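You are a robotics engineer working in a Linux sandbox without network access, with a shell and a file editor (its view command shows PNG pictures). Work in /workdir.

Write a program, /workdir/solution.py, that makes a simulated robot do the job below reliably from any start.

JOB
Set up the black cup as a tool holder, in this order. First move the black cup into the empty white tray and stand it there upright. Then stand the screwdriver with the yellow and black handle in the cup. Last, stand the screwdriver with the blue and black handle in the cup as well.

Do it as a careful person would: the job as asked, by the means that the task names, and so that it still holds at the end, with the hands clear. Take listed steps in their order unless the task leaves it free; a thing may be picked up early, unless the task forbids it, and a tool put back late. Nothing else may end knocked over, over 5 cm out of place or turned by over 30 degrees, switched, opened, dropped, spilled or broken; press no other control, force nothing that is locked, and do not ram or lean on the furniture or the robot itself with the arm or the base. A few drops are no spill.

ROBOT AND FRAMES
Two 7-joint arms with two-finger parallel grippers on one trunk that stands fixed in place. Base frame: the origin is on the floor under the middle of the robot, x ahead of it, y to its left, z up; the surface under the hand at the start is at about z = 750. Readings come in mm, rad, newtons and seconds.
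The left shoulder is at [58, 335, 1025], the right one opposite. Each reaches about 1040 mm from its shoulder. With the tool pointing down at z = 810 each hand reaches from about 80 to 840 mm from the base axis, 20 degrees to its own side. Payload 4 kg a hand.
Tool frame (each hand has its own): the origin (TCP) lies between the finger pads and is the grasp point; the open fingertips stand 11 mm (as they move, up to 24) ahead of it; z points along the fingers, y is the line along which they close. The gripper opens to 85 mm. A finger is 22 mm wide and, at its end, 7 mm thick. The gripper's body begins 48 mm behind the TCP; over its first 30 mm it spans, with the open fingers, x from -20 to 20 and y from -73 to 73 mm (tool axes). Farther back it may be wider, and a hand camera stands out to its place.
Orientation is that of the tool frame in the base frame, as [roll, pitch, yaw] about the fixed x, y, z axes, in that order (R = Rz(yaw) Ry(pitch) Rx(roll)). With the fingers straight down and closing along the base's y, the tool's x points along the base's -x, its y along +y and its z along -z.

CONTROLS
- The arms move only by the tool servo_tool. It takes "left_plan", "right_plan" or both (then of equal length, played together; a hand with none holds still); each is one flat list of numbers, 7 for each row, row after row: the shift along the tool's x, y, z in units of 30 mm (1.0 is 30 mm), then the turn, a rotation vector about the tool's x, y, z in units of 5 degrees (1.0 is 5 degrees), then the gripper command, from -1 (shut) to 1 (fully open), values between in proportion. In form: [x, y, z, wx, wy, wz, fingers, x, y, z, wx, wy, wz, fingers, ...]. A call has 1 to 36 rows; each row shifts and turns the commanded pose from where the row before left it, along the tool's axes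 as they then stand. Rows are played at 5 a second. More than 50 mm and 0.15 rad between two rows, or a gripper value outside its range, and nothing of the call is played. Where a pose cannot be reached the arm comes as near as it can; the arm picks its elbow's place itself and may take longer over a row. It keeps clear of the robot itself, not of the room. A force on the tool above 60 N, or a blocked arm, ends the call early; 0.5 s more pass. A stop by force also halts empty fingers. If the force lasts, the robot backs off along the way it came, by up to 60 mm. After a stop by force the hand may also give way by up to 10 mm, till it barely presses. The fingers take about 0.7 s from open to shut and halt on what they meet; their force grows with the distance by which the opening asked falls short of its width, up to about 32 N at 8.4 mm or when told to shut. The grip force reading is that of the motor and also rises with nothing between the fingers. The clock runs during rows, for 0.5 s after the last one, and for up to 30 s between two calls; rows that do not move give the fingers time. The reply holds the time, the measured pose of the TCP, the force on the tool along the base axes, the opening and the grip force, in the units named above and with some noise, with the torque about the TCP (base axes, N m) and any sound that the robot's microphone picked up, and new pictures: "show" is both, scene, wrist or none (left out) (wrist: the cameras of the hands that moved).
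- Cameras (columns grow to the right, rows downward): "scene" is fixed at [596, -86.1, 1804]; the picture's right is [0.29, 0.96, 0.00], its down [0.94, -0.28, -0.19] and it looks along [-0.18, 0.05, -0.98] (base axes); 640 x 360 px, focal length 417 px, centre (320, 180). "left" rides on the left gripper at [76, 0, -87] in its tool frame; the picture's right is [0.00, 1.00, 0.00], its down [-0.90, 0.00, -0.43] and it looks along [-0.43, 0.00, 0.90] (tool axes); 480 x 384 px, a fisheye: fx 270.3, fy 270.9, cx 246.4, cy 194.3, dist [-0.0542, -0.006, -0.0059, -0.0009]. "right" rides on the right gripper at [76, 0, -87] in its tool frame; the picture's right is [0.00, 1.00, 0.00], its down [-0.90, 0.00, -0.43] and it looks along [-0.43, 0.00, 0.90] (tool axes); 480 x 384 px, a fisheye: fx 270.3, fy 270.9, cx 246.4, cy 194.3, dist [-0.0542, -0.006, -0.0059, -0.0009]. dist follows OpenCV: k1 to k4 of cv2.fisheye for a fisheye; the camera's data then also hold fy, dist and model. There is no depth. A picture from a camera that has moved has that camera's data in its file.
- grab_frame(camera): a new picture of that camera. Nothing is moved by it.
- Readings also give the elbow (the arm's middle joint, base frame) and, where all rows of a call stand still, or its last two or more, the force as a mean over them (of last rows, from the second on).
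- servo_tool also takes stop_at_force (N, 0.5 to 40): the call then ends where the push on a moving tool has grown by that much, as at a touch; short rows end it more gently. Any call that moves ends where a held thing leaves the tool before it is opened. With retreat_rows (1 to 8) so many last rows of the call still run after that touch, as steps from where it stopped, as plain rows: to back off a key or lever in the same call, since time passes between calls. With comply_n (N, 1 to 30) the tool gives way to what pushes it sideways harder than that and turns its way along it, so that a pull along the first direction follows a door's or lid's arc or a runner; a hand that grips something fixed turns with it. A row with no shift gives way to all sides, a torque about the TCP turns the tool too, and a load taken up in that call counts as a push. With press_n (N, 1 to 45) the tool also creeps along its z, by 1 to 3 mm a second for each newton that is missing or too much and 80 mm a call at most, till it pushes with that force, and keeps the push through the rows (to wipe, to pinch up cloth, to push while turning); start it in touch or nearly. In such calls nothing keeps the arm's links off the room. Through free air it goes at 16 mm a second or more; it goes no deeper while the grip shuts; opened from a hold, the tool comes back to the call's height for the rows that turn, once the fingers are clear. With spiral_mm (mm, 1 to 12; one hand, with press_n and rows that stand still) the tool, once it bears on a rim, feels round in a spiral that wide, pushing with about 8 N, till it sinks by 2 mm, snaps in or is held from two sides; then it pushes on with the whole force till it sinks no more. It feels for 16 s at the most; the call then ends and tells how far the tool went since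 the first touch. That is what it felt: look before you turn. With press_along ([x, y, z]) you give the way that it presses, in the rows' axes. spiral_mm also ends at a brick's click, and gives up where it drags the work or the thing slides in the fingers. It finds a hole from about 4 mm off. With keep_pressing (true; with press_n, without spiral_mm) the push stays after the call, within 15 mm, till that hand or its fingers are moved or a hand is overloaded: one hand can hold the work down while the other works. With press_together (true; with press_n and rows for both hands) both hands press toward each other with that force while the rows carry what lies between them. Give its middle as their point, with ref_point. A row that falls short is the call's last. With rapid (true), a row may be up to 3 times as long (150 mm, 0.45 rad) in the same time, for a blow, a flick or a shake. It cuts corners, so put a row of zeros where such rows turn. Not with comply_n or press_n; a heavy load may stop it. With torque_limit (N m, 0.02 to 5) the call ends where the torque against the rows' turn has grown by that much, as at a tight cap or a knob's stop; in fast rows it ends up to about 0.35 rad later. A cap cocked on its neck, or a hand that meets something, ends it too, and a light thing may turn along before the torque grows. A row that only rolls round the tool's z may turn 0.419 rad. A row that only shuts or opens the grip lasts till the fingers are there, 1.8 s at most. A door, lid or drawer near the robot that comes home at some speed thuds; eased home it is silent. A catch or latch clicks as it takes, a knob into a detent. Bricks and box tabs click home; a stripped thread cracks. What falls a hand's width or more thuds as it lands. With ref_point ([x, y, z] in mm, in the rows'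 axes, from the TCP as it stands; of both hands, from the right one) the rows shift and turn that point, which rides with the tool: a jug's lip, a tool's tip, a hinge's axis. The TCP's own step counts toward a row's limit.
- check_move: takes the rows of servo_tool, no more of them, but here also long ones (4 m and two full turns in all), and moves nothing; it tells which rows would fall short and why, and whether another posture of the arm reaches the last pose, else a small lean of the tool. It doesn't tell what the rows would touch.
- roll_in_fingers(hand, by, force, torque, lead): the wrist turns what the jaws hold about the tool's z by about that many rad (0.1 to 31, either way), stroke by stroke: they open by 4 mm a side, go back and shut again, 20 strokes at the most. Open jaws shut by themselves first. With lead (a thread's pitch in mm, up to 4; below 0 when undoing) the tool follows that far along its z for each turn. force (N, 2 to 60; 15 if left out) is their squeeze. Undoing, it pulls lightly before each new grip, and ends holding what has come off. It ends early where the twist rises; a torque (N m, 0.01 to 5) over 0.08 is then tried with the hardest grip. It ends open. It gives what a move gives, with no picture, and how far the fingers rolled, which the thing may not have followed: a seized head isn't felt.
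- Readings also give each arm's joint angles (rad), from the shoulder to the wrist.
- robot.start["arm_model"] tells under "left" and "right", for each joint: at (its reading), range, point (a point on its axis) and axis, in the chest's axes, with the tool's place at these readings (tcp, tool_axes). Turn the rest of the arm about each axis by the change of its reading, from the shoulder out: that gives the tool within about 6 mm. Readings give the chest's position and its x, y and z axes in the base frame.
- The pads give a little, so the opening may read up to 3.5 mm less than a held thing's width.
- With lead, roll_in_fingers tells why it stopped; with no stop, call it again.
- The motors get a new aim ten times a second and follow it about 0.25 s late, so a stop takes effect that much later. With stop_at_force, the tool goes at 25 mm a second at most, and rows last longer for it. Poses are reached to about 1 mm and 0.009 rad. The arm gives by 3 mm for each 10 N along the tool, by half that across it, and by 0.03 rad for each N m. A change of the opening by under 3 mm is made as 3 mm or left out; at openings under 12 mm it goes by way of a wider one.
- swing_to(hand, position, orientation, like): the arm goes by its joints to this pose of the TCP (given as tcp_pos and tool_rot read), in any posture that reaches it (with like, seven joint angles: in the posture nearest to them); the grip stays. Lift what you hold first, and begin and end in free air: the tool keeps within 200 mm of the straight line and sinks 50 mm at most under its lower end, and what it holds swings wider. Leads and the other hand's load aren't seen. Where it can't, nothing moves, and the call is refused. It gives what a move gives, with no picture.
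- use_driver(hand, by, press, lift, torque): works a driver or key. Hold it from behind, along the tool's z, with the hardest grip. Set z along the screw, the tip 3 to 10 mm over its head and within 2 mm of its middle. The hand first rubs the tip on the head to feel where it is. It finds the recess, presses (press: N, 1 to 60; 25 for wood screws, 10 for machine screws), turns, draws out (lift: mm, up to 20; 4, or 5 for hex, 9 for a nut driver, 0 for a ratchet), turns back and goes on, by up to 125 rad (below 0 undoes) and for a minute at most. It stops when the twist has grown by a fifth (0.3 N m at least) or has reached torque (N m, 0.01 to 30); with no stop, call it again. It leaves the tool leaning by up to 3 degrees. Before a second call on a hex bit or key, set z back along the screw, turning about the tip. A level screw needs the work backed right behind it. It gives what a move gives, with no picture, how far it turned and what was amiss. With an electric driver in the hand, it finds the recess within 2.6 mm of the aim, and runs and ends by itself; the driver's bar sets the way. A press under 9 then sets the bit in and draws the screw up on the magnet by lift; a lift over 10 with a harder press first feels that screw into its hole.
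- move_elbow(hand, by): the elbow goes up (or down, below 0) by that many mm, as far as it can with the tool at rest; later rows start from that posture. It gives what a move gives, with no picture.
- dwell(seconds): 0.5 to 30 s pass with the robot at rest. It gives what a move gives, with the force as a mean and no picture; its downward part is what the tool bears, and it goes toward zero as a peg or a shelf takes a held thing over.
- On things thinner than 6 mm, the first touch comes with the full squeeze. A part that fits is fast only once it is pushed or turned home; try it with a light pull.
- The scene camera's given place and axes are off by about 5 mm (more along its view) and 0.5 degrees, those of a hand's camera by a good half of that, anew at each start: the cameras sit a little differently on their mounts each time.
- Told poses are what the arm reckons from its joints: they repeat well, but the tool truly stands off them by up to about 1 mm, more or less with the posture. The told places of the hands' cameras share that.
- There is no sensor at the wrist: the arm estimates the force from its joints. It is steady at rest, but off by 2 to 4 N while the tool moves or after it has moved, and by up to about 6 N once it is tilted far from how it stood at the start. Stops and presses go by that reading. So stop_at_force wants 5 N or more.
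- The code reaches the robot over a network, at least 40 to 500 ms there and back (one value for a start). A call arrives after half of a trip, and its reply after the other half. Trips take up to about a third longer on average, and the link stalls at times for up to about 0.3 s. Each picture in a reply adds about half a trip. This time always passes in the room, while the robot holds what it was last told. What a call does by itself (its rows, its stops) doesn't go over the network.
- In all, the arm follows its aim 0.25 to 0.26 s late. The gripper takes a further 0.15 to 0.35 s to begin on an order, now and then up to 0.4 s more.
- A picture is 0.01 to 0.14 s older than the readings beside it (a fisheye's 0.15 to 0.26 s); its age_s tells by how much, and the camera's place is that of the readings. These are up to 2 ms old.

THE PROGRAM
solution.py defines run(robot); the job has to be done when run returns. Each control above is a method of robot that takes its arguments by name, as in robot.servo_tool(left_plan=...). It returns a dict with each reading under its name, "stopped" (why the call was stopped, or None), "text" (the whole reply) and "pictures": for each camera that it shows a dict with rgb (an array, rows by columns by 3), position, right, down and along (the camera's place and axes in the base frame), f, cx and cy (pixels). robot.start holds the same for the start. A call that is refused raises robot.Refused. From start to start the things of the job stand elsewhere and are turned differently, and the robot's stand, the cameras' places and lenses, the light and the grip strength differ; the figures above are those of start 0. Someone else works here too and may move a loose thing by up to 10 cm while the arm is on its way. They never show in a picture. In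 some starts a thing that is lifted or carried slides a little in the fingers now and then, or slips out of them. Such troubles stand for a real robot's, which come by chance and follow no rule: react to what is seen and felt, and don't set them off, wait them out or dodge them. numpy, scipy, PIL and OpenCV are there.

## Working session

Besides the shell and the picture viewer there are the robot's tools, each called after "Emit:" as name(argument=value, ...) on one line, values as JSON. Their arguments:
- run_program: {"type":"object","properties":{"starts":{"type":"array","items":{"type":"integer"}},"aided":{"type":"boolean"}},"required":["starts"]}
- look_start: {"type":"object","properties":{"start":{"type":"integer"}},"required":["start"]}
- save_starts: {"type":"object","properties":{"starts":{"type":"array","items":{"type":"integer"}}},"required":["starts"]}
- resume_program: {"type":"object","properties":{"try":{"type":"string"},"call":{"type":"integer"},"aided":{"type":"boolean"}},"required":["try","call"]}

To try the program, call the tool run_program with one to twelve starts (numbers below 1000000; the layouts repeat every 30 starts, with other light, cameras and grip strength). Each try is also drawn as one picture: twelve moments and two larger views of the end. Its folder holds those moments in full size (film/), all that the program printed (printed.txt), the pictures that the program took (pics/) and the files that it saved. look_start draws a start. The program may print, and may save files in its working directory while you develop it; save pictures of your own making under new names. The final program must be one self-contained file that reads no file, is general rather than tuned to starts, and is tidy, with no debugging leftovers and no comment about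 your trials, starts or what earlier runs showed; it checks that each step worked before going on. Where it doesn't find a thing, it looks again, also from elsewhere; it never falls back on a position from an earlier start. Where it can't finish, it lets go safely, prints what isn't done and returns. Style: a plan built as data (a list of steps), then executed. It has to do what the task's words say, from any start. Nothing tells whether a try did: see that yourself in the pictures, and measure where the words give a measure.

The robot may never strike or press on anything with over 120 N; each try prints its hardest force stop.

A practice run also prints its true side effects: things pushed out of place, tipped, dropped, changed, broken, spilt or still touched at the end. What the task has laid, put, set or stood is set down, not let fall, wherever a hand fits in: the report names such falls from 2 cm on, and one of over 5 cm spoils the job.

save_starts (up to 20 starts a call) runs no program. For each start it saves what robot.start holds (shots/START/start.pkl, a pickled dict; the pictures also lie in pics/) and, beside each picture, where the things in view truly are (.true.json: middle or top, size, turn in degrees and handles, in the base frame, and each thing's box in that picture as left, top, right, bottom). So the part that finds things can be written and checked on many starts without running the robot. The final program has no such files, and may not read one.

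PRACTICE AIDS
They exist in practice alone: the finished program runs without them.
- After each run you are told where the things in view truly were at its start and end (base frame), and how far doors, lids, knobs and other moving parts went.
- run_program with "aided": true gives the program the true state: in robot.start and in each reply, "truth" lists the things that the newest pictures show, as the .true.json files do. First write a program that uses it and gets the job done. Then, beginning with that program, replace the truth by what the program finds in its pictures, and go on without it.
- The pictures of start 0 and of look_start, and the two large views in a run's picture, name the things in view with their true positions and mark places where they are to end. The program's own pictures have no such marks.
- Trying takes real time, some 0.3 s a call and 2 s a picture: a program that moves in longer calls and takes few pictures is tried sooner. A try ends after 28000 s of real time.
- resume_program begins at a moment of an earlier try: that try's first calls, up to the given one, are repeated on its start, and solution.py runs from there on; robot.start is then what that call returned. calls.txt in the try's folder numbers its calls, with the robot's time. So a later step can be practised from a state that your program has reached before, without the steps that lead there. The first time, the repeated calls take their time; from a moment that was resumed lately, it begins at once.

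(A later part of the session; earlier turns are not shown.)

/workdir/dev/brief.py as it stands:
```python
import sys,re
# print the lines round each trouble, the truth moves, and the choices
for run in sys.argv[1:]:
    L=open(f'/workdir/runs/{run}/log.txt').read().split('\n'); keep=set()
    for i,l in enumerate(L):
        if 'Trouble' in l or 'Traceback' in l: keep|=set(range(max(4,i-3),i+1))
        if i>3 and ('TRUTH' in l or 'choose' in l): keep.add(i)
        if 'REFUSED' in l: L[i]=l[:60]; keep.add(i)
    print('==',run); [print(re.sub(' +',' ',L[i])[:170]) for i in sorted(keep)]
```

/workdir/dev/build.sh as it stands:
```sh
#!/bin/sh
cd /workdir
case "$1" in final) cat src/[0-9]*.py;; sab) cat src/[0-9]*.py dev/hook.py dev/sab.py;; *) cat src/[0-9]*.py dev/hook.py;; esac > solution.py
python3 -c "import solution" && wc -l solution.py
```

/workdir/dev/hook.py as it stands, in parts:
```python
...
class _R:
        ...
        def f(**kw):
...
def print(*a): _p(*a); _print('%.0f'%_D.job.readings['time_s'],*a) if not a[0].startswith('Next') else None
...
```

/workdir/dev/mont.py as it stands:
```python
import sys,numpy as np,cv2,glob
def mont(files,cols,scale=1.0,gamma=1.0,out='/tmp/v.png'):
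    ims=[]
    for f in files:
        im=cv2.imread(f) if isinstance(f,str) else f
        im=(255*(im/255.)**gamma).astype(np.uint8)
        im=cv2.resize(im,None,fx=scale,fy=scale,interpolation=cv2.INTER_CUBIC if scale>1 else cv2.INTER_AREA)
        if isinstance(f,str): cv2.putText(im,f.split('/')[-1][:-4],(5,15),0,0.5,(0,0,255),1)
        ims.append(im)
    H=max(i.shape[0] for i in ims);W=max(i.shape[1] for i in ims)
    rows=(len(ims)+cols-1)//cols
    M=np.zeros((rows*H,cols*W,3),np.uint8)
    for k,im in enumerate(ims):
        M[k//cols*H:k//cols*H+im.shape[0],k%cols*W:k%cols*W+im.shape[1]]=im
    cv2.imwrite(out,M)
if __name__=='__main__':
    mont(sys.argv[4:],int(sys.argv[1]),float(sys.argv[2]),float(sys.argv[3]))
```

```bash
cd /workdir && python3 dev/brief.py 033_start61; dev/build.sh final; awk 'length>120' solution.py; grep -n -i "truth\|debug\|pickle\|open(" solution.py
```

```text
== 033_start61
 44.5 choose_cup_grasp right [270. 53.] c2.6 [pic 3, 3.7s]
 70.6 find_cup [990. -97.3 750. ] err [-1. 0.7] v0.59 [pic 5, 0.1s]
 70.6 #18 servo_tool right [ 981.5 -159.3 880.9] gap 44.0 F [0.1, 2.0, 0.9] 
 75.3 #20 servo_tool right [ 981.3 -160.1 922.5] gap 0.0 F [0.3, 0.8, -0.6] stopped in row 4 (right hand): the held thing left the tool; the comma 
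 77.3 Trouble: the right hand did not arrive (stopped in row 4 (right hand): the held thing left the tool; the commanded pose is now the measured one).
 77.9 TRUTH cup [981.0, -85.0, 813.0] yaw 164.0 tilt 0
 106.6 choose_cup_grasp right [270. 48.] c2.4 [pic 9, 3.1s]
 152.5 TRUTH cup [497.0, 149.0, 817.0] yaw -158.0 tilt 0
 183.6 choose_grasp left s42 g56 b20 w1 r0 c2.4 [pic 21, 10.1s]
 221.7 TRUTH cross screwdriver [630.0, 215.0, 765.0] yaw -90.0 tilt 0
 223.3 TRUTH cross screwdriver [641.0, 177.0, 765.0] yaw -90.0 tilt 1
 223.3 find_lying yellow [634.2 326.3 766.8] v0.77 err [-6.8 47.3 0. ] 2° [pic 23, 0.3s]
 223.3 Trouble: the yellow screwdriver has moved.
 223.3 TRUTH cross screwdriver [649.0, 146.0, 765.0] yaw -89.0 tilt 0
 256.0 choose_grasp left s42 g56 b30 w1 r0 c1.9 [pic 27, 4.3s]
 325.7 TRUTH cross screwdriver [527.0, 180.0, 860.0] yaw -142.0 tilt 78
 360.2 choose_grasp right s42 g56 b45 w1 r0 c2.4 [pic 39, 10.1s]
 393.7 find_lying blue [ 426.7 -300.7 766.8] v0.82 err [-1.8 3. 1.8] 2° [pic 41, 0.3s]
 393.7 #128 servo_tool right [ 442.9 -274.9 778.5] gap 56.3 F [0.9, -0.8, 1.8] 
 398.9 #130 servo_tool right [ 443.4 -275.7 830.8] gap 22.4 F [1.9, -0.6, -0.7] stopped in row 4 (right hand): the held thing left the tool; the comma 
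 400.2 Trouble: the right hand did not arrive (stopped in row 4 (right hand): the held thing left the tool; the commanded pose is now the measured one).
 436.5 choose_grasp right s42 g56 b38 w1 r0 c2.4 [pic 45, 12.8s]
 486.3 REFUSED swing_to it found no way there; nothing moved
 513.6 TRUTH flat screwdriver [455.0, 157.0, 864.0] yaw -20.0 tilt 83
1470 solution.py
716:    def is_open(self, points):
1243:            bench.cup = find_fallen_cup(views, lambda points: bench.is_open(points) & (bench.from_front(points) > 0))
```

Emit:
run_program(starts=[13272,14293,15314,16335,17356,18377,19398,20419,21440,22461,23482,24503], aided=false)

```text
start 13272: the program ran to its end; ended at 381 s after 115 calls; force stops 0; side effects: none; picture: runs/034_start13272/film.png
truly, at the start (base frame, mm): cup middle [824.0, -16.0, 813.0], turned -126.0 degrees; parts tray middle [527.0, -94.0, 765.0], turned 107.0 degrees; cross screwdriver middle [473.0, 273.0, 765.0], turned -136.0 degrees; flat screwdriver middle [610.0, -373.0, 765.0], turned 83.0 degrees; tester hood middle [723.0, -215.0, 837.0], turned to -0.0 degrees (shut 0.0, open 92.0)
truly, at the end (base frame, mm): cup middle [524.0, -97.0, 817.0], turned -132.0 degrees; parts tray middle [527.0, -94.0, 765.0], turned 107.0 degrees; cross screwdriver middle [554.0, -127.0, 860.0], turned 134.0 degrees; flat screwdriver middle [551.0, -64.0, 864.0], turned -137.0 degrees
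truly, parts that move: tester hood turns from 0 (shut) to 92 (open) degrees: -0 at the start, -0 to -0 on the way, -0 at the end; inspect button slides from 0 (shut) to 3 (open) mm: -0 at the start, -0 to -0 on the way, -0 at the end; test button slides from 0 (shut) to 3 (open) mm: -0 at the start, -0 to -0 on the way, -0 at the end; tool drawer slides from 0 (shut) to 380 (open) mm: 0 at the start, 0 to 0 on the way, 0 at the end; read code button slides from 0 (shut) to 3 (open) mm: -0 at the start, -0 to -0 on the way, -0 at the end; calibrate button slides from 0 (shut) to 3 (open) mm: -0 at the start, -0 to -0 on the way, -0 at the end; blue bar lamp switch turns from -35 (shut) to 35 (open) degrees: 35 at the start, 35 to 35 on the way, 35 at the end; stock cupboard door turns from 0 (shut) to 110 (open) degrees: 0 at the start, 0 to 0 on the way, 0 at the end
Next: stand the black cup in the white tray.
Next: stand the yellow and black screwdriver in the cup.
Next: stand the blue and black screwdriver in the cup.
The job is done.

start 14293: the program ran to its end; ended at 375 s after 116 calls; force stops 0; side effects: none; picture: runs/034_start14293/film.png
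truly, at the start (base frame, mm): cup middle [906.0, -81.0, 813.0], turned 173.0 degrees; parts tray middle [481.0, -143.0, 765.0], turned -163.0 degrees; cross screwdriver middle [582.0, 266.0, 765.0], turned 93.0 degrees; flat screwdriver middle [483.0, -504.0, 765.0], turned 45.0 degrees; tester hood middle [723.0, -265.0, 837.0], turned to -0.0 degrees (shut 0.0, open 92.0)
truly, at the end (base frame, mm): cup middle [485.0, -145.0, 817.0], turned -165.0 degrees; parts tray middle [481.0, -143.0, 765.0], turned -163.0 degrees; cross screwdriver middle [520.0, -171.0, 860.0], turned 135.0 degrees; flat screwdriver middle [458.0, -112.0, 864.0], turned -53.0 degrees
truly, parts that move: tester hood turns from 0 (shut) to 92 (open) degrees: -0 at the start, -0 to -0 on the way, -0 at the end; inspect button slides from 0 (shut) to 3 (open) mm: -0 at the start, -0 to -0 on the way, -0 at the end; test button slides from 0 (shut) to 3 (open) mm: -0 at the start, -0 to -0 on the way, -0 at the end; tool drawer slides from 0 (shut) to 380 (open) mm: 0 at the start, 0 to 0 on the way, 0 at the end; read code button slides from 0 (shut) to 3 (open) mm: -0 at the start, -0 to -0 on the way, -0 at the end; calibrate button slides from 0 (shut) to 3 (open) mm: -0 at the start, -0 to -0 on the way, -0 at the end
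Next: stand the black cup in the white tray.
Next: stand the yellow and black screwdriver in the cup.
Next: stand the blue and black screwdriver in the cup.
The job is done.

start 15314: the program ran to its end; ended at 365 s after 118 calls; force stops 0; side effects: none; picture: runs/034_start15314/film.png
truly, at the start (base frame, mm): cup middle [948.0, -84.0, 813.0], turned 11.0 degrees; parts tray middle [526.0, -151.0, 765.0], turned -129.0 degrees; cross screwdriver middle [560.0, 123.0, 765.0], turned 28.0 degrees; flat screwdriver middle [567.0, -467.0, 765.0], turned -40.0 degrees; tester hood middle [773.0, -265.0, 837.0], turned to -0.0 degrees (shut 0.0, open 92.0); test button middle [755.0, -410.0, 794.0], slid to -0.0 (shut 0.0, open 3.0)
truly, at the end (base frame, mm): cup middle [527.0, -153.0, 817.0], turned 39.0 degrees; parts tray middle [526.0, -151.0, 765.0], turned -129.0 degrees; cross screwdriver middle [525.0, -110.0, 860.0], turned -93.0 degrees; flat screwdriver middle [570.0, -157.0, 864.0], turned -173.0 degrees
truly, parts that move: tester hood turns from 0 (shut) to 92 (open) degrees: -0 at the start, -0 to -0 on the way, -0 at the end; test button slides from 0 (shut) to 3 (open) mm: -0 at the start, -0 to -0 on the way, -0 at the end; inspect button slides from 0 (shut) to 3 (open) mm: -0 at the start, -0 to -0 on the way, -0 at the end; tool drawer slides from 0 (shut) to 380 (open) mm: 0 at the start, 0 to 0 on the way, 0 at the end
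Next: stand the black cup in the white tray.
Next: stand the yellow and black screwdriver in the cup.
Next: stand the blue and black screwdriver in the cup.
The job is done.

start 16335: the program ran to its end; ended at 356 s after 115 calls; force stops 0; side effects: none; picture: runs/034_start16335/film.png
truly, at the start (base frame, mm): cup middle [857.0, -94.0, 813.0], turned 179.0 degrees; parts tray middle [317.0, 31.0, 765.0], turned -34.0 degrees; cross screwdriver middle [354.0, 324.0, 765.0], turned 74.0 degrees; flat screwdriver middle [340.0, -228.0, 765.0], turned 70.0 degrees; tester hood middle [573.0, -215.0, 837.0], turned to -0.0 degrees (shut 0.0, open 92.0); test button middle [555.0, -360.0, 794.0], slid to -0.0 (shut 0.0, open 3.0)
truly, at the end (base frame, mm): cup middle [312.0, 30.0, 817.0], turned -135.0 degrees; parts tray middle [317.0, 31.0, 765.0], turned -34.0 degrees; cross screwdriver middle [290.0, 66.0, 859.0], turned -58.0 degrees; flat screwdriver middle [348.0, 58.0, 864.0], turned -127.0 degrees
truly, parts that move: tester hood turns from 0 (shut) to 92 (open) degrees: -0 at the start, -0 to -0 on the way, -0 at the end; test button slides from 0 (shut) to 3 (open) mm: -0 at the start, -0 to -0 on the way, -0 at the end; tool drawer slides from 0 (shut) to 380 (open) mm: 0 at the start, 0 to 0 on the way, 0 at the end; inspect button slides from 0 (shut) to 3 (open) mm: -0 at the start, -0 to -0 on the way, -0 at the end; read code button slides from 0 (shut) to 3 (open) mm: -0 at the start, -0 to -0 on the way, -0 at the end; calibrate button slides from 0 (shut) to 3 (open) mm: -0 at the start, -0 to -0 on the way, -0 at the end; belt speed dial turns from -90 (shut) to 90 (open) degrees: 0 at the start, 0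 to 0 on the way, 0 at the end; spares drawer slides from 0 (shut) to 380 (open) mm: 0 at the start, 0 to 0 on the way, 0 at the end
Next: stand the black cup in the white tray.
Next: stand the yellow and black screwdriver in the cup.
Next: stand the blue and black screwdriver in the cup.
The job is done.

start 17356: the program ran to its end; ended at 587 s after 184 calls; force stops 0; side effects: none; picture: runs/034_start17356/film.png
truly, at the start (base frame, mm): cup middle [980.0, -74.0, 813.0], turned 135.0 degrees; parts tray middle [595.0, -50.0, 765.0], turned -90.0 degrees; cross screwdriver middle [602.0, 241.0, 765.0], turned 169.0 degrees; flat screwdriver middle [599.0, -471.0, 765.0], turned 68.0 degrees
truly, at the end (base frame, mm): cup middle [600.0, -52.0, 817.0], turned 170.0 degrees; parts tray middle [595.0, -50.0, 765.0], turned -90.0 degrees; cross screwdriver middle [629.0, -83.0, 859.0], turned 144.0 degrees; flat screwdriver middle [619.0, -16.0, 864.0], turned -99.0 degrees
truly, parts that move: inspect button slides from 0 (shut) to 3 (open) mm: -0 at the start, -0 to -0 on the way, -0 at the end; read code button slides from 0 (shut) to 3 (open) mm: -0 at the start, -0 to -0 on the way, -0 at the end; calibrate button slides from 0 (shut) to 3 (open) mm: -0 at the start, -0 to -0 on the way, -0 at the end; tester hood turns from 0 (shut) to 92 (open) degrees: -0 at the start, -0 to -0 on the way, -0 at the end; test button slides from 0 (shut) to 3 (open) mm: -0 at the start, -0 to -0 on the way, -0 at the end; tool drawer slides from 0 (shut) to 380 (open) mm: 0 at the start, 0 to 0 on the way, 0 at the end; blue bar lamp switch turns from -35 (shut) to 35 (open) degrees: 35 at the start, 35 to 35 on the way, 35 at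 the end; ring light dial turns from -100 (shut) to 100 (open) degrees: 100 at the start, 100 to 100 on the way, 100 at the end
Next: stand the black cup in the white tray.
Next: stand the yellow and black screwdriver in the cup.
Trouble: the yellow screwdriver has moved.
Next: stand the yellow and black screwdriver in the cup.
Next: stand the blue and black screwdriver in the cup.
Trouble: the right hand did not arrive (stopped in row 5 (right hand): the held thing left the tool; the commanded pose is now the measured one).
Next: stand the blue and black screwdriver in the cup.
Trouble: the right hand did not arrive (stopped in row 6 (right hand): the held thing left the tool; the commanded pose is now the measured one).
Next: stand the blue and black screwdriver in the cup.
The job is done.

start 18377: the program ran to its end; ended at 362 s after 116 calls; force stops 0; side effects: none; picture: runs/034_start18377/film.png
truly, at the start (base frame, mm): cup middle [923.0, -167.0, 813.0], turned -65.0 degrees; parts tray middle [556.0, -64.0, 765.0], turned -120.0 degrees; cross screwdriver middle [541.0, 350.0, 765.0], turned -142.0 degrees; flat screwdriver middle [517.0, -402.0, 765.0], turned 141.0 degrees; tester hood middle [773.0, -215.0, 837.0], turned to -0.0 degrees (shut 0.0, open 92.0)
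truly, at the end (base frame, mm): cup middle [555.0, -65.0, 817.0], turned -51.0 degrees; parts tray middle [556.0, -64.0, 765.0], turned -120.0 degrees; cross screwdriver middle [586.0, -95.0, 860.0], turned 138.0 degrees; flat screwdriver middle [552.0, -24.0, 864.0], turned -96.0 degrees
truly, parts that move: tester hood turns from 0 (shut) to 92 (open) degrees: -0 at the start, -0 to -0 on the way, -0 at the end; back belt switch turns from -50 (shut) to 50 (open) degrees: 0 at the start, 0 to 0 on the way, 0 at the end; belt speed dial turns from -90 (shut) to 90 (open) degrees: 0 at the start, 0 to 0 on the way, 0 at the end; test button slides from 0 (shut) to 3 (open) mm: -0 at the start, -0 to -0 on the way, -0 at the end; main switch turns from 0 (shut) to 90 (open) degrees: 90 at the start, 90 to 90 on the way, 90 at the end; front belt switch turns from -50 (shut) to 50 (open) degrees: 0 at the start, 0 to 0 on the way, 0 at the end; clamp switch turns from -35 (shut) to 35 (open) degrees: -35 at the start, -35 to -35 on the way, -35 at the end; tool drawer slides from 0 (shut) to 380 (open) mm: 0 at the start, 0 to 0 on the way, 0 at the end
Next: stand the black cup in the white tray.
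Next: stand the yellow and black screwdriver in the cup.
Next: stand the blue and black screwdriver in the cup.
The job is done.

start 19398: the program ran to its end; ended at 498 s after 142 calls; force stops 0; side effects: none; picture: runs/034_start19398/film.png
truly, at the start (base frame, mm): cup middle [843.0, 34.0, 813.0], turned -38.0 degrees; parts tray middle [643.0, 65.0, 765.0], turned -177.0 degrees; cross screwdriver middle [519.0, 385.0, 765.0], turned 54.0 degrees; flat screwdriver middle [515.0, -370.0, 765.0], turned 28.0 degrees; tester hood middle [773.0, -215.0, 837.0], turned to -0.0 degrees (shut 0.0, open 92.0)
truly, at the end (base frame, mm): cup middle [643.0, 67.0, 817.0], turned -54.0 degrees; parts tray middle [643.0, 65.0, 765.0], turned -177.0 degrees; cross screwdriver middle [655.0, 109.0, 860.0], turned -106.0 degrees; flat screwdriver middle [680.0, 46.0, 864.0], turned 159.0 degrees
truly, parts that move: tester hood turns from 0 (shut) to 92 (open) degrees: -0 at the start, -0 to -0 on the way, -0 at the end; inspect button slides from 0 (shut) to 3 (open) mm: -0 at the start, -0 to -0 on the way, -0 at the end; test button slides from 0 (shut) to 3 (open) mm: -0 at the start, -0 to -0 on the way, -0 at the end; read code button slides from 0 (shut) to 3 (open) mm: -0 at the start, -0 to -0 on the way, -0 at the end; calibrate button slides from 0 (shut) to 3 (open) mm: -0 at the start, -0 to -0 on the way, -0 at the end; blue bar lamp switch turns from -35 (shut) to 35 (open) degrees: 35 at the start, 35 to 35 on the way, 35 at the end; tool drawer slides from 0 (shut) to 380 (open) mm: 0 at the start, 0 to 0 on the way, 0 at the end; stock cupboard door turns from 0 (shut) to 110 (open) degrees: 0 at the start, 0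 to 0 on the way, 0 at the end
Next: stand the black cup in the white tray.
Next: stand the yellow and black screwdriver in the cup.
Next: stand the blue and black screwdriver in the cup.
Trouble: the blue screwdriver has moved.
Next: stand the blue and black screwdriver in the cup.
The job is done.

start 20419: the program ran to its end; ended at 339 s after 113 calls; force stops 0; side effects: none; picture: runs/034_start20419/film.png
truly, at the start (base frame, mm): cup middle [833.0, 24.0, 813.0], turned -165.0 degrees; parts tray middle [432.0, -100.0, 765.0], turned -177.0 degrees; cross screwdriver middle [422.0, 294.0, 765.0], turned -114.0 degrees; flat screwdriver middle [399.0, -369.0, 765.0], turned -31.0 degrees; power board middle [676.0, 182.0, 781.0], turned -90.0 degrees
truly, at the end (base frame, mm): cup middle [439.0, -100.0, 817.0], turned -178.0 degrees; parts tray middle [432.0, -100.0, 765.0], turned -177.0 degrees; cross screwdriver middle [471.0, -129.0, 860.0], turned 141.0 degrees; flat screwdriver middle [398.0, -100.0, 863.0], turned -3.0 degrees
truly, parts that move: inspect button slides from 0 (shut) to 3 (open) mm: -0 at the start, -0 to -0 on the way, -0 at the end; read code button slides from 0 (shut) to 3 (open) mm: -0 at the start, -0 to -0 on the way, -0 at the end; tester hood turns from 0 (shut) to 92 (open) degrees: -0 at the start, -0 to -0 on the way, -0 at the end; tool drawer slides from 0 (shut) to 380 (open) mm: 0 at the start, 0 to 0 on the way, 0 at the end; test button slides from 0 (shut) to 3 (open) mm: -0 at the start, -0 to -0 on the way, -0 at the end; calibrate button slides from 0 (shut) to 3 (open) mm: -0 at the start, -0 to -0 on the way, -0 at the end; blue bar lamp switch turns from -35 (shut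) to 35 (open) degrees: 35 at the start, 35 to 35 on the way, 35 at the end; ring light dial turns from -100 (shut) to 100 (open) degrees: 100 at the start, 100 to 100 on the way, 100 at the end
Next: stand the black cup in the white tray.
Next: stand the yellow and black screwdriver in the cup.
Next: stand the blue and black screwdriver in the cup.
The job is done.

start 21440: the program ran to its end; ended at 460 s after 138 calls; force stops 0; side effects: none; picture: runs/034_start21440/film.png
truly, at the start (base frame, mm): cup middle [881.0, -96.0, 813.0], turned -111.0 degrees; parts tray middle [532.0, -16.0, 765.0], turned -88.0 degrees; cross screwdriver middle [542.0, 406.0, 765.0], turned -26.0 degrees; flat screwdriver middle [482.0, -490.0, 765.0], turned 25.0 degrees
truly, at the end (base frame, mm): cup middle [540.0, -9.0, 817.0], turned -81.0 degrees; parts tray middle [532.0, -16.0, 765.0], turned -88.0 degrees; cross screwdriver middle [543.0, -53.0, 860.0], turned 77.0 degrees; flat screwdriver middle [565.0, 26.0, 865.0], turned -138.0 degrees
truly, parts that move: inspect button slides from 0 (shut) to 3 (open) mm: -0 at the start, -0 to -0 on the way, -0 at the end; tester hood turns from 0 (shut) to 92 (open) degrees: -0 at the start, -0 to -0 on the way, -0 at the end; test button slides from 0 (shut) to 3 (open) mm: -0 at the start, -0 to -0 on the way, -0 at the end; belt speed dial turns from -90 (shut) to 90 (open) degrees: 0 at the start, 0 to 0 on the way, 0 at the end; tool drawer slides from 0 (shut) to 380 (open) mm: 0 at the start, 0 to 0 on the way, 0 at the end; ring light dial turns from -100 (shut) to 100 (open) degrees: 100 at the start, 100 to 100 on the way, 100 at the end; blue bar lamp switch turns from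 -35 (shut) to 35 (open) degrees: 35 at the start, 35 to 35 on the way, 35 at the end; calibrate button slides from 0 (shut) to 3 (open) mm: -0 at the start, -0 to -0 on the way, -0 at the end
Next: stand the black cup in the white tray.
Next: stand the yellow and black screwdriver in the cup.
Next: stand the blue and black screwdriver in the cup.
Trouble: the blue screwdriver has moved.
Next: stand the blue and black screwdriver in the cup.
The job is done.

start 22461: the program ran to its end; ended at 346 s after 117 calls; force stops 0; side effects: none; picture: runs/034_start22461/film.png
truly, at the start (base frame, mm): cup middle [949.0, -42.0, 813.0], turned -110.0 degrees; parts tray middle [651.0, 37.0, 765.0], turned 95.0 degrees; cross screwdriver middle [557.0, 262.0, 765.0], turned 145.0 degrees; flat screwdriver middle [593.0, -232.0, 765.0], turned 23.0 degrees
truly, at the end (base frame, mm): cup middle [634.0, 28.0, 817.0], turned -74.0 degrees; parts tray middle [651.0, 37.0, 765.0], turned 95.0 degrees; cross screwdriver middle [642.0, 7.0, 841.0], turned 65.0 degrees; flat screwdriver middle [591.0, 27.0, 855.0], turned -24.0 degrees
truly, parts that move: inspect button slides from 0 (shut) to 3 (open) mm: -0 at the start, -0 to -0 on the way, -0 at the end; read code button slides from 0 (shut) to 3 (open) mm: -0 at the start, -0 to -0 on the way, -0 at the end; tester hood turns from 0 (shut) to 92 (open) degrees: -0 at the start, -0 to -0 on the way, -0 at the end; test button slides from 0 (shut) to 3 (open) mm: -0 at the start, -0 to -0 on the way, -0 at the end; tool drawer slides from 0 (shut) to 380 (open) mm: 0 at the start, 0 to 0 on the way, 0 at the end; calibrate button slides from 0 (shut) to 3 (open) mm: -0 at the start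, -0 to -0 on the way, -0 at the end; blue bar lamp switch turns from -35 (shut) to 35 (open) degrees: 35 at the start, 35 to 35 on the way, 35 at the end
Next: stand the black cup in the white tray.
Next: stand the yellow and black screwdriver in the cup.
Next: stand the blue and black screwdriver in the cup.
The job is done.

start 23482: the program ran to its end; ended at 351 s after 116 calls; force stops 0; side effects: none; picture: runs/034_start23482/film.png
truly, at the start (base frame, mm): cup middle [886.0, -234.0, 813.0], turned 58.0 degrees; parts tray middle [433.0, -81.0, 765.0], turned 89.0 degrees; cross screwdriver middle [425.0, 305.0, 765.0], turned 111.0 degrees; flat screwdriver middle [502.0, -437.0, 765.0], turned 15.0 degrees; tester hood middle [673.0, -315.0, 837.0], turned to -0.0 degrees (shut 0.0, open 92.0)
truly, at the end (base frame, mm): cup middle [436.0, -79.0, 817.0], turned 86.0 degrees; parts tray middle [433.0, -81.0, 765.0], turned 89.0 degrees; cross screwdriver middle [473.0, -100.0, 860.0], turned 147.0 degrees; flat screwdriver middle [420.0, -119.0, 864.0], turned 79.0 degrees
truly, parts that move: tester hood turns from 0 (shut) to 92 (open) degrees: -0 at the start, -0 to -0 on the way, -0 at the end; inspect button slides from 0 (shut) to 3 (open) mm: -0 at the start, -0 to -0 on the way, -0 at the end; read code button slides from 0 (shut) to 3 (open) mm: -0 at the start, -0 to -0 on the way, -0 at the end; test button slides from 0 (shut) to 3 (open) mm: -0 at the start, -0 to -0 on the way, -0 at the end; tool drawer slides from 0 (shut) to 380 (open) mm: 0 at the start, 0 to 0 on the way, 0 at the end; calibrate button slides from 0 (shut) to 3 (open) mm: -0 at the start, -0 to -0 on the way, -0 at the end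; blue bar lamp switch turns from -35 (shut) to 35 (open) degrees: 35 at the start, 35 to 35 on the way, 35 at the end
Next: stand the black cup in the white tray.
Next: stand the yellow and black screwdriver in the cup.
Next: stand the blue and black screwdriver in the cup.
The job is done.

start 24503: the program ran to its end; ended at 378 s after 119 calls; force stops 0; side effects: none; picture: runs/034_start24503/film.png
truly, at the start (base frame, mm): cup middle [711.0, 35.0, 813.0], turned -154.0 degrees; parts tray middle [406.0, 0.0, 765.0], turned -90.0 degrees; cross screwdriver middle [417.0, 335.0, 765.0], turned -54.0 degrees; flat screwdriver middle [435.0, -463.0, 765.0], turned -104.0 degrees
truly, at the end (base frame, mm): cup middle [407.0, 2.0, 817.0], turned -163.0 degrees; parts tray middle [406.0, 0.0, 765.0], turned -90.0 degrees; cross screwdriver middle [401.0, -40.0, 860.0], turned 73.0 degrees; flat screwdriver middle [432.0, 39.0, 865.0], turned -145.0 degrees
truly, parts that move: tester hood turns from 0 (shut) to 92 (open) degrees: -0 at the start, -0 to -0 on the way, -0 at the end; test button slides from 0 (shut) to 3 (open) mm: -0 at the start, -0 to -0 on the way, -0 at the end; inspect button slides from 0 (shut) to 3 (open) mm: -0 at the start, -0 to -0 on the way, -0 at the end; read code button slides from 0 (shut) to 3 (open) mm: -0 at the start, -0 to -0 on the way, -0 at the end; calibrate button slides from 0 (shut) to 3 (open) mm: -0 at the start, -0 to -0 on the way, -0 at the end; blue bar lamp switch turns from -35 (shut) to 35 (open) degrees: 35 at the start, 35 to 35 on the way, 35 at the end; tool drawer slides from 0 (shut) to 380 (open) mm: 0 at the start, 0 to 0 on the way, 0 at the end; ring light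 dial turns from -100 (shut) to 100 (open) degrees: 100 at the start, 100 to 100 on the way, 100 at the end
Next: stand the black cup in the white tray.
Next: stand the yellow and black screwdriver in the cup.
Next: stand the blue and black screwdriver in the cup.
The job is done.
```

View /workdir/runs/034_start22461/film.png

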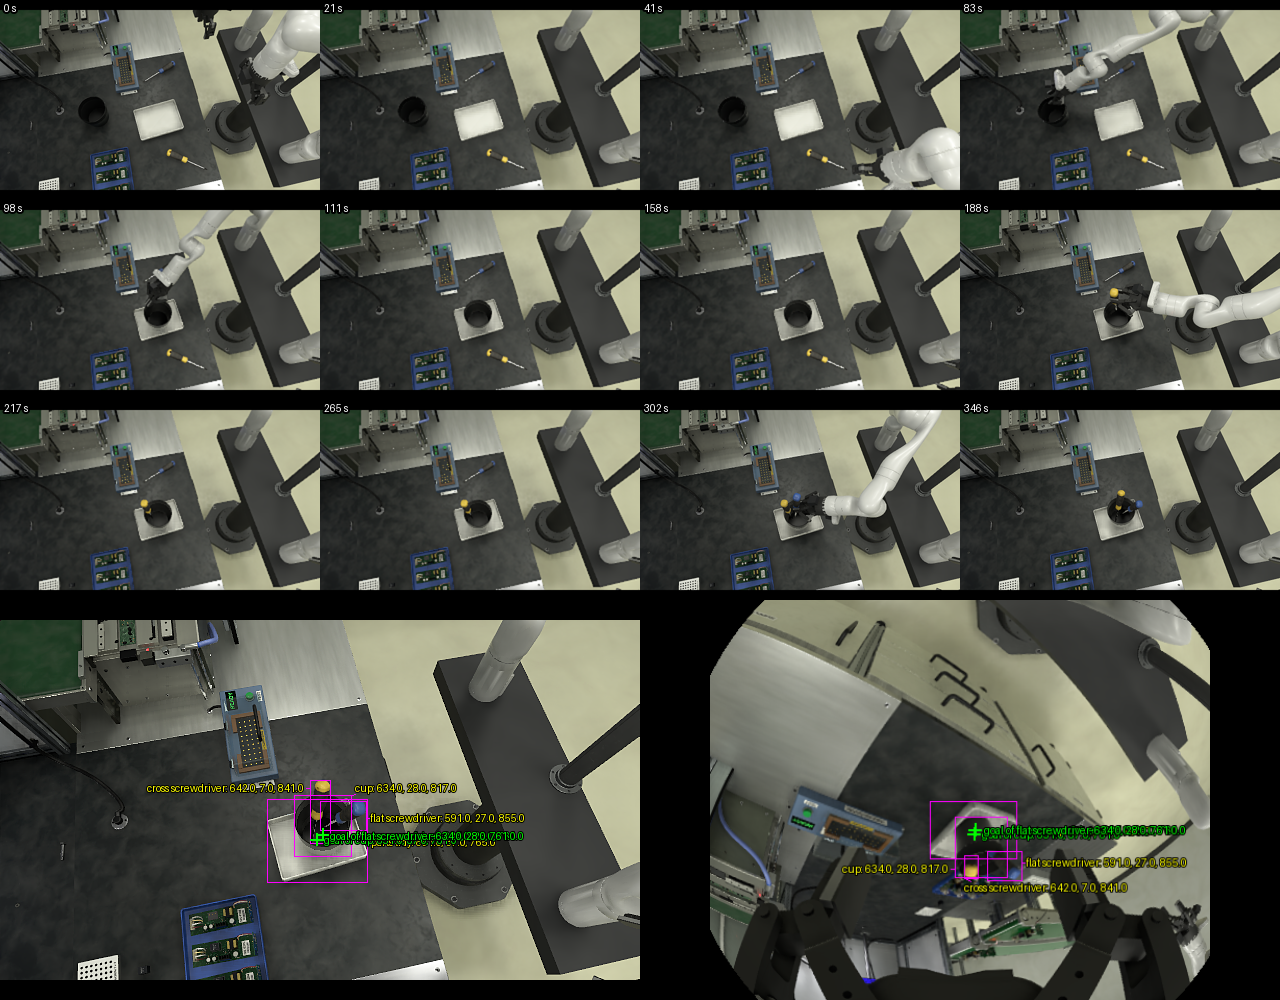

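View /workdir/runs/034_start17356/film.png

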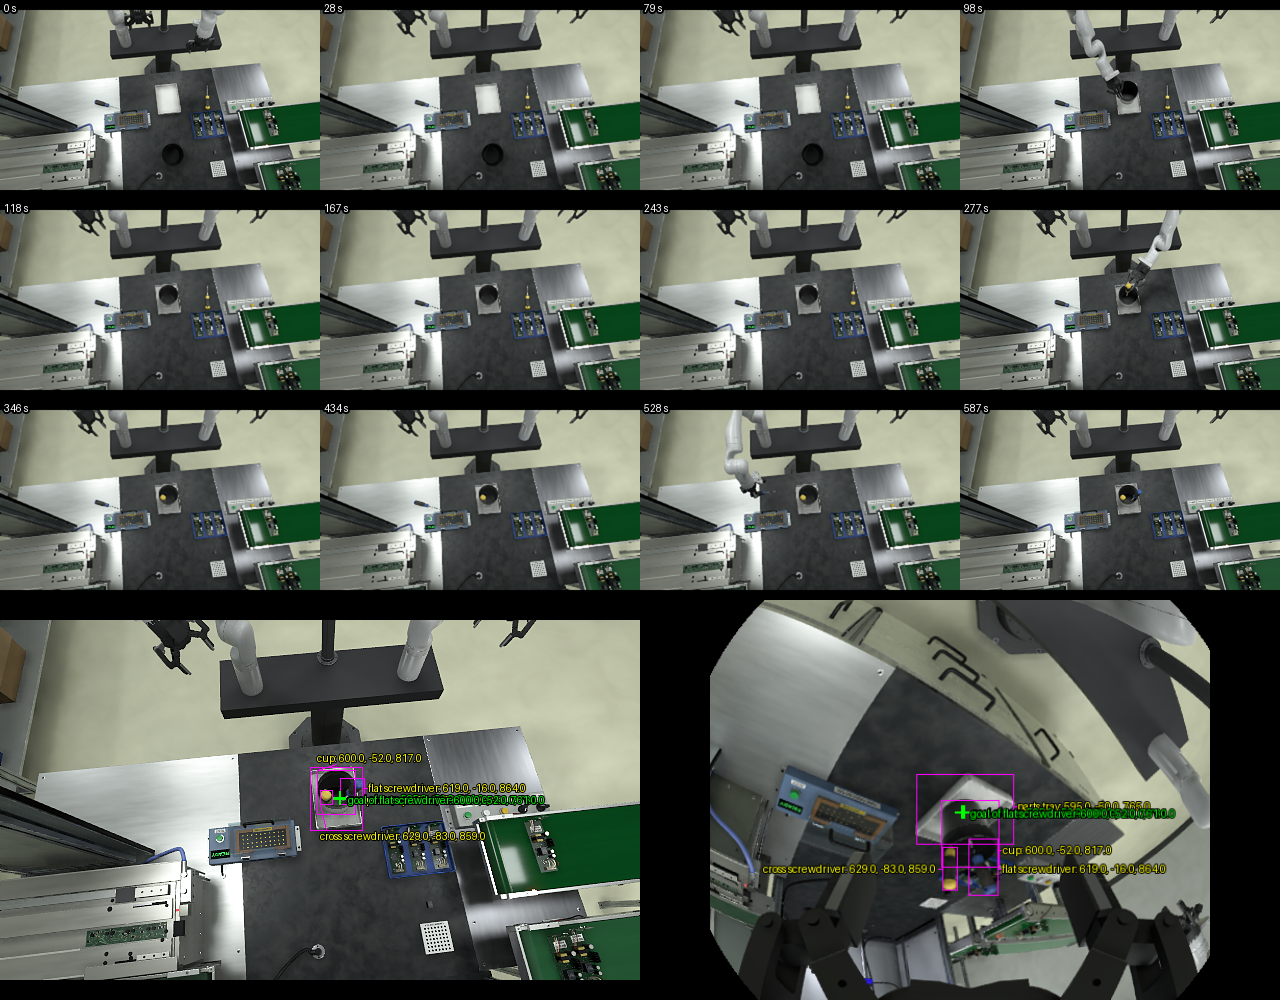

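```bash
cd /workdir && cp solution.py /tmp/final_v3.py && rm -rf /tmp/src_v3 && cp -r src /tmp/src_v3 && sed -n 72,120p runs/034_start22461/calls.txt | paste - - - - ; ls runs/034_start22461/pics | tail -22 | paste - - - - - -; ls runs/034_start22461/film; cat mont.py | head -20
```

```text
72 217.6 s swing_to	73 217.7 s grab_frame	74 217.9 s grab_frame	75 218.1 s grab_frame
76 225.8 s swing_to	77 228.2 s swing_to	78 228.3 s grab_frame	79 231.1 s swing_to
80 233.6 s swing_to	81 265.2 s servo_tool	82 268.9 s swing_to	83 272.6 s swing_to
84 272.7 s grab_frame	85 274.3 s servo_tool	86 274.4 s grab_frame	87 277.6 s servo_tool
88 279.5 s servo_tool	89 281.7 s servo_tool	90 281.8 s grab_frame	91 293.0 s swing_to
92 294.8 s swing_to	93 296.3 s swing_to	94 296.4 s grab_frame	95 296.7 s grab_frame
96 296.9 s grab_frame	97 298.3 s servo_tool	98 301.7 s servo_tool	99 301.8 s grab_frame
100 302.0 s grab_frame	101 310.0 s servo_tool	102 311.6 s servo_tool	103 313.6 s servo_tool
104 315.8 s servo_tool	105 318.0 s swing_to	106 321.4 s swing_to	107 324.6 s swing_to
108 328.0 s swing_to	109 329.8 s servo_tool	110 329.8 s grab_frame	111 330.0 s grab_frame
112 330.3 s grab_frame	113 338.2 s swing_to	114 340.7 s swing_to	115 340.8 s grab_frame
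116 343.5 s swing_to	117 345.9 s swing_to		
108_right.json	108_right.png	113_right.json	113_right.png	118_right.json	118_right.png
119_scene.json	119_scene.png	120_left.json	120_left.png	123_scene.json	123_scene.png
124_left.json	124_left.png	135_scene.json	135_scene.png	136_left.json	136_left.png
137_right.json	137_right.png	140_left.json	140_left.png		
00_0s.png
01_21s.png
02_41s.png
03_83s.png
04_98s.png
05_111s.png
06_158s.png
07_188s.png
08_217s.png
09_265s.png
10_302s.png
11_346s.png
import pickle,json,numpy as np,cv2,sys
from PIL import Image
for part in range(4):
    ims=[]
    for i in range(part*9,part*9+9):
        s=pickle.load(open(f'shots/{i}/start.pkl','rb'))
        im=s['pictures']['scene']['rgb'].copy()
        cv2.putText(im,str(i),(5,25),0,0.8,(255,0,0),2)
        ims.append(im)
    Image.fromarray(np.vstack([np.hstack(ims[r*3:r*3+3]) for r in range(3)])).save(f'/tmp/m{part}.png')
for i in range(40):
    t={}
    for c in ['scene','left','right']:
        for th in json.load(open(f'shots/{i}/pics/000_{c}.true.json'))['things']: t[th['name']]=th
    s=pickle.load(open(f'shots/{i}/start.pkl','rb'))
    print(i,s['left_tcp_pos'],s['right_tcp_pos'],s['chest position'],s['pictures']['scene']['position'],s['pictures']['scene']['f'])
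    for n,th in sorted(t.items()): print('    ',n,th['centre'],th['size'],th['yaw'],th['tilt'],th.get('handles',''))
```

```bash
cd /workdir && cat > /tmp/probe.py <<'E'

_prev_run=run
def run(robot):
    import json
    def show(tag):
        r=robot.grab_frame(camera='scene')
        for t in r.get('truth') or []:
            if t['name'] in('cup','cross screwdriver','flat screwdriver'): _print(tag,t['name'],t['centre'],t['yaw'],t['tilt'])
        robot.grab_frame(camera='right')
    s=robot.start
    _print({k:s[k] for k in s if k.startswith('right') or k in('stopped',)})
    show('now')
E
cat src/[0-9]*.py dev/hook.py /tmp/probe.py > solution.py
```

```text
(no output)
```

Emit:
resume_program(try="034_start22461", call=101, aided=true)

```text
start 22461: the program ran to its end; ended at 310 s after 2 calls; force stops 0; side effects: flat screwdriver is still touched; picture: runs/035_start22461/film.png
truly, at the start (base frame, mm): cup middle [949.0, -42.0, 813.0], turned -110.0 degrees; parts tray middle [651.0, 37.0, 765.0], turned 95.0 degrees; cross screwdriver middle [557.0, 262.0, 765.0], turned 145.0 degrees; flat screwdriver middle [593.0, -232.0, 765.0], turned 23.0 degrees
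truly, at the end (base frame, mm): cup middle [653.0, 39.0, 817.0], turned -81.0 degrees; parts tray middle [651.0, 37.0, 765.0], turned 95.0 degrees; cross screwdriver middle [689.0, 17.0, 860.0], turned 153.0 degrees; flat screwdriver middle [644.0, 16.0, 865.0], turned 89.0 degrees; tester hood middle [773.0, -265.0, 837.0], turned to -0.0 degrees (shut 0.0, open 92.0); power board middle [912.0, 182.0, 781.0], turned -90.0 degrees; tool drawer middle [592.0, -153.0, 578.0], slid to 0.0 (shut 0.0, open 380.0); power board middle [912.0, 255.0, 781.0], turned -92.0 degrees; board tray middle [912.0, 255.0, 761.0], turned -90.0 degrees; plug-in relay middle [930.0, 244.0, 771.0], turned -92.0 degrees; power board middle [912.0, 328.0, 781.0], turned -89.0 degrees; plug-in relay middle [930.0, 318.0, 771.0], turned -89.0 degrees
truly, parts that move: inspect button slides from 0 (shut) to 3 (open) mm: -0 at the start, -0 to -0 on the way, -0 at the end; read code button slides from 0 (shut) to 3 (open) mm: -0 at the start, -0 to -0 on the way, -0 at the end; tester hood turns from 0 (shut) to 92 (open) degrees: -0 at the start, -0 to -0 on the way, -0 at the end; test button slides from 0 (shut) to 3 (open) mm: -0 at the start, -0 to -0 on the way, -0 at the end; belt speed dial turns from -90 (shut) to 90 (open) degrees: 0 at the start, 0 to 0 on the way, 0 at the end; tool drawer slides from 0 (shut) to 380 (open) mm: 0 at the start, 0 to 0 on the way, 0 at the end; calibrate button slides from 0 (shut) to 3 (open) mm: -0 at the start, -0 to -0 on the way, -0 at the end; blue bar lamp switch turns from -35 (shut) to 35 (open) degrees: 35 at the start, 35 to 35 on the way, 35 at the end
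{'stopped': "stopped in row 34 (right hand): the force on the tool changed by as much as was asked; the commanded pose now lies on the row's line, as far along as the tool got", 'right_tcp_pos': [633.0, 20.7, 884.0], 'right_tool_rot': [3.063, 0.899, 2.552], 'right_wrist_force': [0.3, 2.3, 0.6], 'right_ft_torque': [-0.5, -0.17, -0.17], 'right_finger_gap': 26.1, 'right_finger_force': 39.4, 'right_joint angles': [0.99, 0.944, 0.152, 1.3, 0.974, 0.988, 1.075], 'right_elbow': [252.0, -48.0, 1271.0], "right joints allow a turn about the tool's z of": [5.411, -2.094]}
now cup [653.0, 39.0, 817.0] -81.0 0
now cross screwdriver [689.0, 17.0, 860.0] 153.0 77
now flat screwdriver [644.0, 16.0, 865.0] 89.0 87
```

Emit:
resume_program(try="034_start22461", call=103, aided=true)

```text
start 22461: the program ran to its end; ended at 314 s after 2 calls; force stops 0; side effects: flat screwdriver is still touched; black cup is still touched; picture: runs/036_start22461/film.png
truly, at the start (base frame, mm): cup middle [949.0, -42.0, 813.0], turned -110.0 degrees; parts tray middle [651.0, 37.0, 765.0], turned 95.0 degrees; cross screwdriver middle [557.0, 262.0, 765.0], turned 145.0 degrees; flat screwdriver middle [593.0, -232.0, 765.0], turned 23.0 degrees
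truly, at the end (base frame, mm): cup middle [640.0, 32.0, 821.0], turned -76.0 degrees; parts tray middle [651.0, 37.0, 765.0], turned 95.0 degrees; cross screwdriver middle [654.0, -8.0, 859.0], turned 82.0 degrees; flat screwdriver middle [628.0, -2.0, 866.0], turned 72.0 degrees; tester hood middle [773.0, -265.0, 837.0], turned to -0.0 degrees (shut 0.0, open 92.0); power board middle [912.0, 182.0, 781.0], turned -90.0 degrees; tool drawer middle [592.0, -153.0, 578.0], slid to 0.0 (shut 0.0, open 380.0); power board middle [912.0, 255.0, 781.0], turned -92.0 degrees; board tray middle [912.0, 255.0, 761.0], turned -90.0 degrees; plug-in relay middle [930.0, 244.0, 771.0], turned -92.0 degrees; power board middle [912.0, 328.0, 781.0], turned -89.0 degrees; test button middle [755.0, -410.0, 794.0], slid to -0.0 (shut 0.0, open 3.0); plug-in relay middle [930.0, 318.0, 771.0], turned -89.0 degrees
truly, parts that move: tester hood turns from 0 (shut) to 92 (open) degrees: -0 at the start, -0 to -0 on the way, -0 at the end; tool drawer slides from 0 (shut) to 380 (open) mm: 0 at the start, 0 to 0 on the way, 0 at the end; inspect button slides from 0 (shut) to 3 (open) mm: -0 at the start, -0 to -0 on the way, -0 at the end; test button slides from 0 (shut) to 3 (open) mm: -0 at the start, -0 to -0 on the way, -0 at the end
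{'stopped': None, 'right_tcp_pos': [624.7, 9.1, 884.2], 'right_tool_rot': [2.856, 0.885, 2.4], 'right_wrist_force': [1.0, 2.0, 2.0], 'right_mean force': [1.12, 2.03, 2.03], 'right_ft_torque': [-0.49, 0.04, 0.0], 'right_finger_gap': 49.9, 'right_finger_force': 0.0, 'right_joint angles': [1.03, 0.88, 0.218, 1.485, 1.079, 0.824, 0.838], 'right_elbow': [232.0, -53.9, 1292.1], "right joints allow a turn about the tool's z of": [5.411, -2.269]}
now cup [640.0, 32.0, 821.0] -76.0 5
now cross screwdriver [654.0, -8.0, 859.0] 82.0 88
now flat screwdriver [628.0, -2.0, 866.0] 72.0 85
```

```bash
cd /workdir && dev/build.sh
```

```text
1547 solution.py
```

Emit:
resume_program(try="034_start22461", call=72, aided=true)

```text
start 22461: the program ran to its end; ended at 401 s after 63 calls; force stops 0; side effects: none; picture: runs/037_start22461/film.png
truly, at the start (base frame, mm): cup middle [949.0, -42.0, 813.0], turned -110.0 degrees; parts tray middle [651.0, 37.0, 765.0], turned 95.0 degrees; cross screwdriver middle [557.0, 262.0, 765.0], turned 145.0 degrees; flat screwdriver middle [593.0, -232.0, 765.0], turned 23.0 degrees
truly, at the end (base frame, mm): cup middle [651.0, 39.0, 817.0], turned -80.0 degrees; parts tray middle [651.0, 37.0, 765.0], turned 95.0 degrees; cross screwdriver middle [688.0, 18.0, 860.0], turned 154.0 degrees; flat screwdriver middle [643.0, 80.0, 863.0], turned -75.0 degrees
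truly, parts that move: inspect button slides from 0 (shut) to 3 (open) mm: -0 at the start, -0 to -0 on the way, -0 at the end; read code button slides from 0 (shut) to 3 (open) mm: -0 at the start, -0 to -0 on the way, -0 at the end; tester hood turns from 0 (shut) to 92 (open) degrees: -0 at the start, -0 to -0 on the way, -0 at the end; test button slides from 0 (shut) to 3 (open) mm: -0 at the start, -0 to -0 on the way, -0 at the end; belt speed dial turns from -90 (shut) to 90 (open) degrees: 0 at the start, 0 to 0 on the way, 0 at the end; tool drawer slides from 0 (shut) to 380 (open) mm: 0 at the start, 0 to 0 on the way, 0 at the end; calibrate button slides from 0 (shut) to 3 (open) mm: -0 at the start, -0 to -0 on the way, -0 at the end; blue bar lamp switch turns from -35 (shut) to 35 (open) degrees: 35 at the start, 35 to 35 on the way, 35 at the end
270 Trouble: the blue screwdriver has moved.
401 The job is done.
```

```bash
cd /workdir && cut -c1-190 runs/037_start22461/log.txt | sed -n 8,60p; python3 - <<'E'
from PIL import Image
import numpy as np
d='/workdir/runs/034_start22461/pics/'
import os
fs=[f for f in sorted(os.listdir(d)) if f.endswith('png')]
print(fs[-16:])
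ims=[Image.open(d+f).convert('RGB') for f in fs if f.endswith('right.png')][-6:-1]
W=Image.new('RGB',(480*3,384*2))
for i,im in enumerate(ims): W.paste(im,(480*(i%3),384*(i//3)))
W.save('/tmp/m.png')
E
```

```text
 235.2    find_tray [652.5  36.7 750. ] err [ 1.5 -0.3] [pic 3, 2.9s]
 235.2    find_standing yellow [709.6   8.2 959.2] v0.73 err [ 0.2  1.6 -0.1] 5° [pic 3, 0.4s]
 235.2    find_standing blue None [pic 3, 0.2s]
 235.2    find_lying blue [ 495.6 -277.4  766.8] v0.95 err [ 1.1 -3.6  1.8] 2° [pic 3, 5.8s]
 235.2 Next: stand the blue and black screwdriver in the cup.
 235.2    choose_grasp right s42 g56 b38 w1 r0 c2.3 [pic 3, 13.0s]
 268.6    find_lying blue [ 491.  -270.4  766.8] v0.83 err [-3.5  3.4  1.8] 2° [pic 4, 0.3s]
 268.6    TRUTH flat screwdriver [565.0, -238.0, 765.0] yaw 23.0 tilt 2
 270.1    TRUTH flat screwdriver [532.0, -245.0, 765.0] yaw 23.0 tilt 0
 270.1    find_lying blue [ 455.7 -273.1  766.8] v0.69 err [22.1 13.7  1.8] 4° [pic 5, 1.6s]
 270.1 Trouble: the blue screwdriver has moved.
 282.5    find_cup [651.7  37.8 750. ] err [-0.3 -1.2] v0.71 [pic 8, 1.6s]
 282.5    find_tray [647.1  37.5 750. ] err [-3.9  0.5] [pic 8, 2.5s]
 298.2    find_cup [657.5  38.6 750. ] err [ 5.5 -0.4] v0.78 [pic 9, 2.2s]
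 298.2    find_tray [652.3  38.4 750. ] err [1.3 1.4] [pic 9, 3.3s]
 298.2    find_standing yellow [709.7   8.9 959.1] v0.72 err [ 0.3  2.3 -0.3] 5° [pic 9, 0.4s]
 298.2    find_standing blue None [pic 9, 0.2s]
 298.2    find_lying blue [ 434.2 -290.5  766.8] v0.95 err [ 0.7 -3.7  1.8] 2° [pic 9, 5.6s]
 298.2 Next: stand the blue and black screwdriver in the cup.
 298.2    choose_grasp right s42 g56 b15 w-1 r0 c2.9 [pic 9, 12.7s]
 330.0    find_lying blue [ 434.2 -291.3  766.8] v0.83 err [ 0.7 -4.5  1.8] 2° [pic 10, 0.3s]
 331.7    find_lying blue [ 434.4 -290.8  766.8] v0.83 err [ 0.9 -4.   1.8] 2° [pic 11, 0.3s]
 331.7   #35 servo_tool right [ 469.4 -276.1  778.9] gap 56.3 F [2.6, 0.7, 0.6]  
 338.7    find_slide assumed (40 -0 4 165°) slide 5 true (39 -3 7 168°) [pic 12, 0.1s]
 352.7    find_slide assumed (40 -0 4 165°) slide 0 true (40 -2 6 167°) [pic 13, 0.1s]
 352.7    find_cup [646.4  40.7 754. ] err [-5.6  1.7] v0.76 [pic 15, 0.4s]
 354.6   #45 servo_tool right [ 644.3   37.5 1018.3] gap 33.9 F [3.6, -2.0, 1.5]  
 358.0    find_cup [645.8  40.6 754. ] err [-6.2  1.6] v0.76 [pic 17, 0.4s]
 358.0   #48 servo_tool right [640.3  61.3 935.8] gap 33.9 F [2.9, -1.8, 2.2] stopped in row 34 (right hand): the force on the tool changed by as mu 
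 368.4    let_go right [631.9  81.7 934.4] blue
 368.4    TRUTH flat screwdriver [643.0, 80.0, 863.0] yaw -75.0 tilt 82
 383.8    find_cup [650.  38. 750.] err [-1. -1.] v0.67 [pic 20, 1.7s]
 383.8    find_tray [645.8  39.2 750. ] err [-5.2  2.2] [pic 20, 2.4s]
 400.9    find_cup [657.3  40.7 750. ] err [6.3 1.7] v0.74 [pic 21, 2.6s]
 400.9    find_tray [650.6  36.4 750. ] err [-0.4 -0.6] [pic 21, 3.0s]
 400.9    find_standing yellow [709.2   9.2 959.1] v0.73 err [ 0.6  1.2 -0.3] 5° [pic 21, 0.5s]
 400.9    find_standing blue [636.4 108.4 963.3] v0.83 err [ 0.5  0.  -2.6] 3° [pic 21, 0.5s]
 400.9 The job is done.
['093_scene.png', '094_left.png', '095_right.png', '098_left.png', '106_right.png', '108_right.png', '113_right.png', '118_right.png', '119_scene.png', '120_left.png', '123_scene.png', '124_left.png', '135_scene.png', '136_left.png', '137_right.png', '140_left.png']
```

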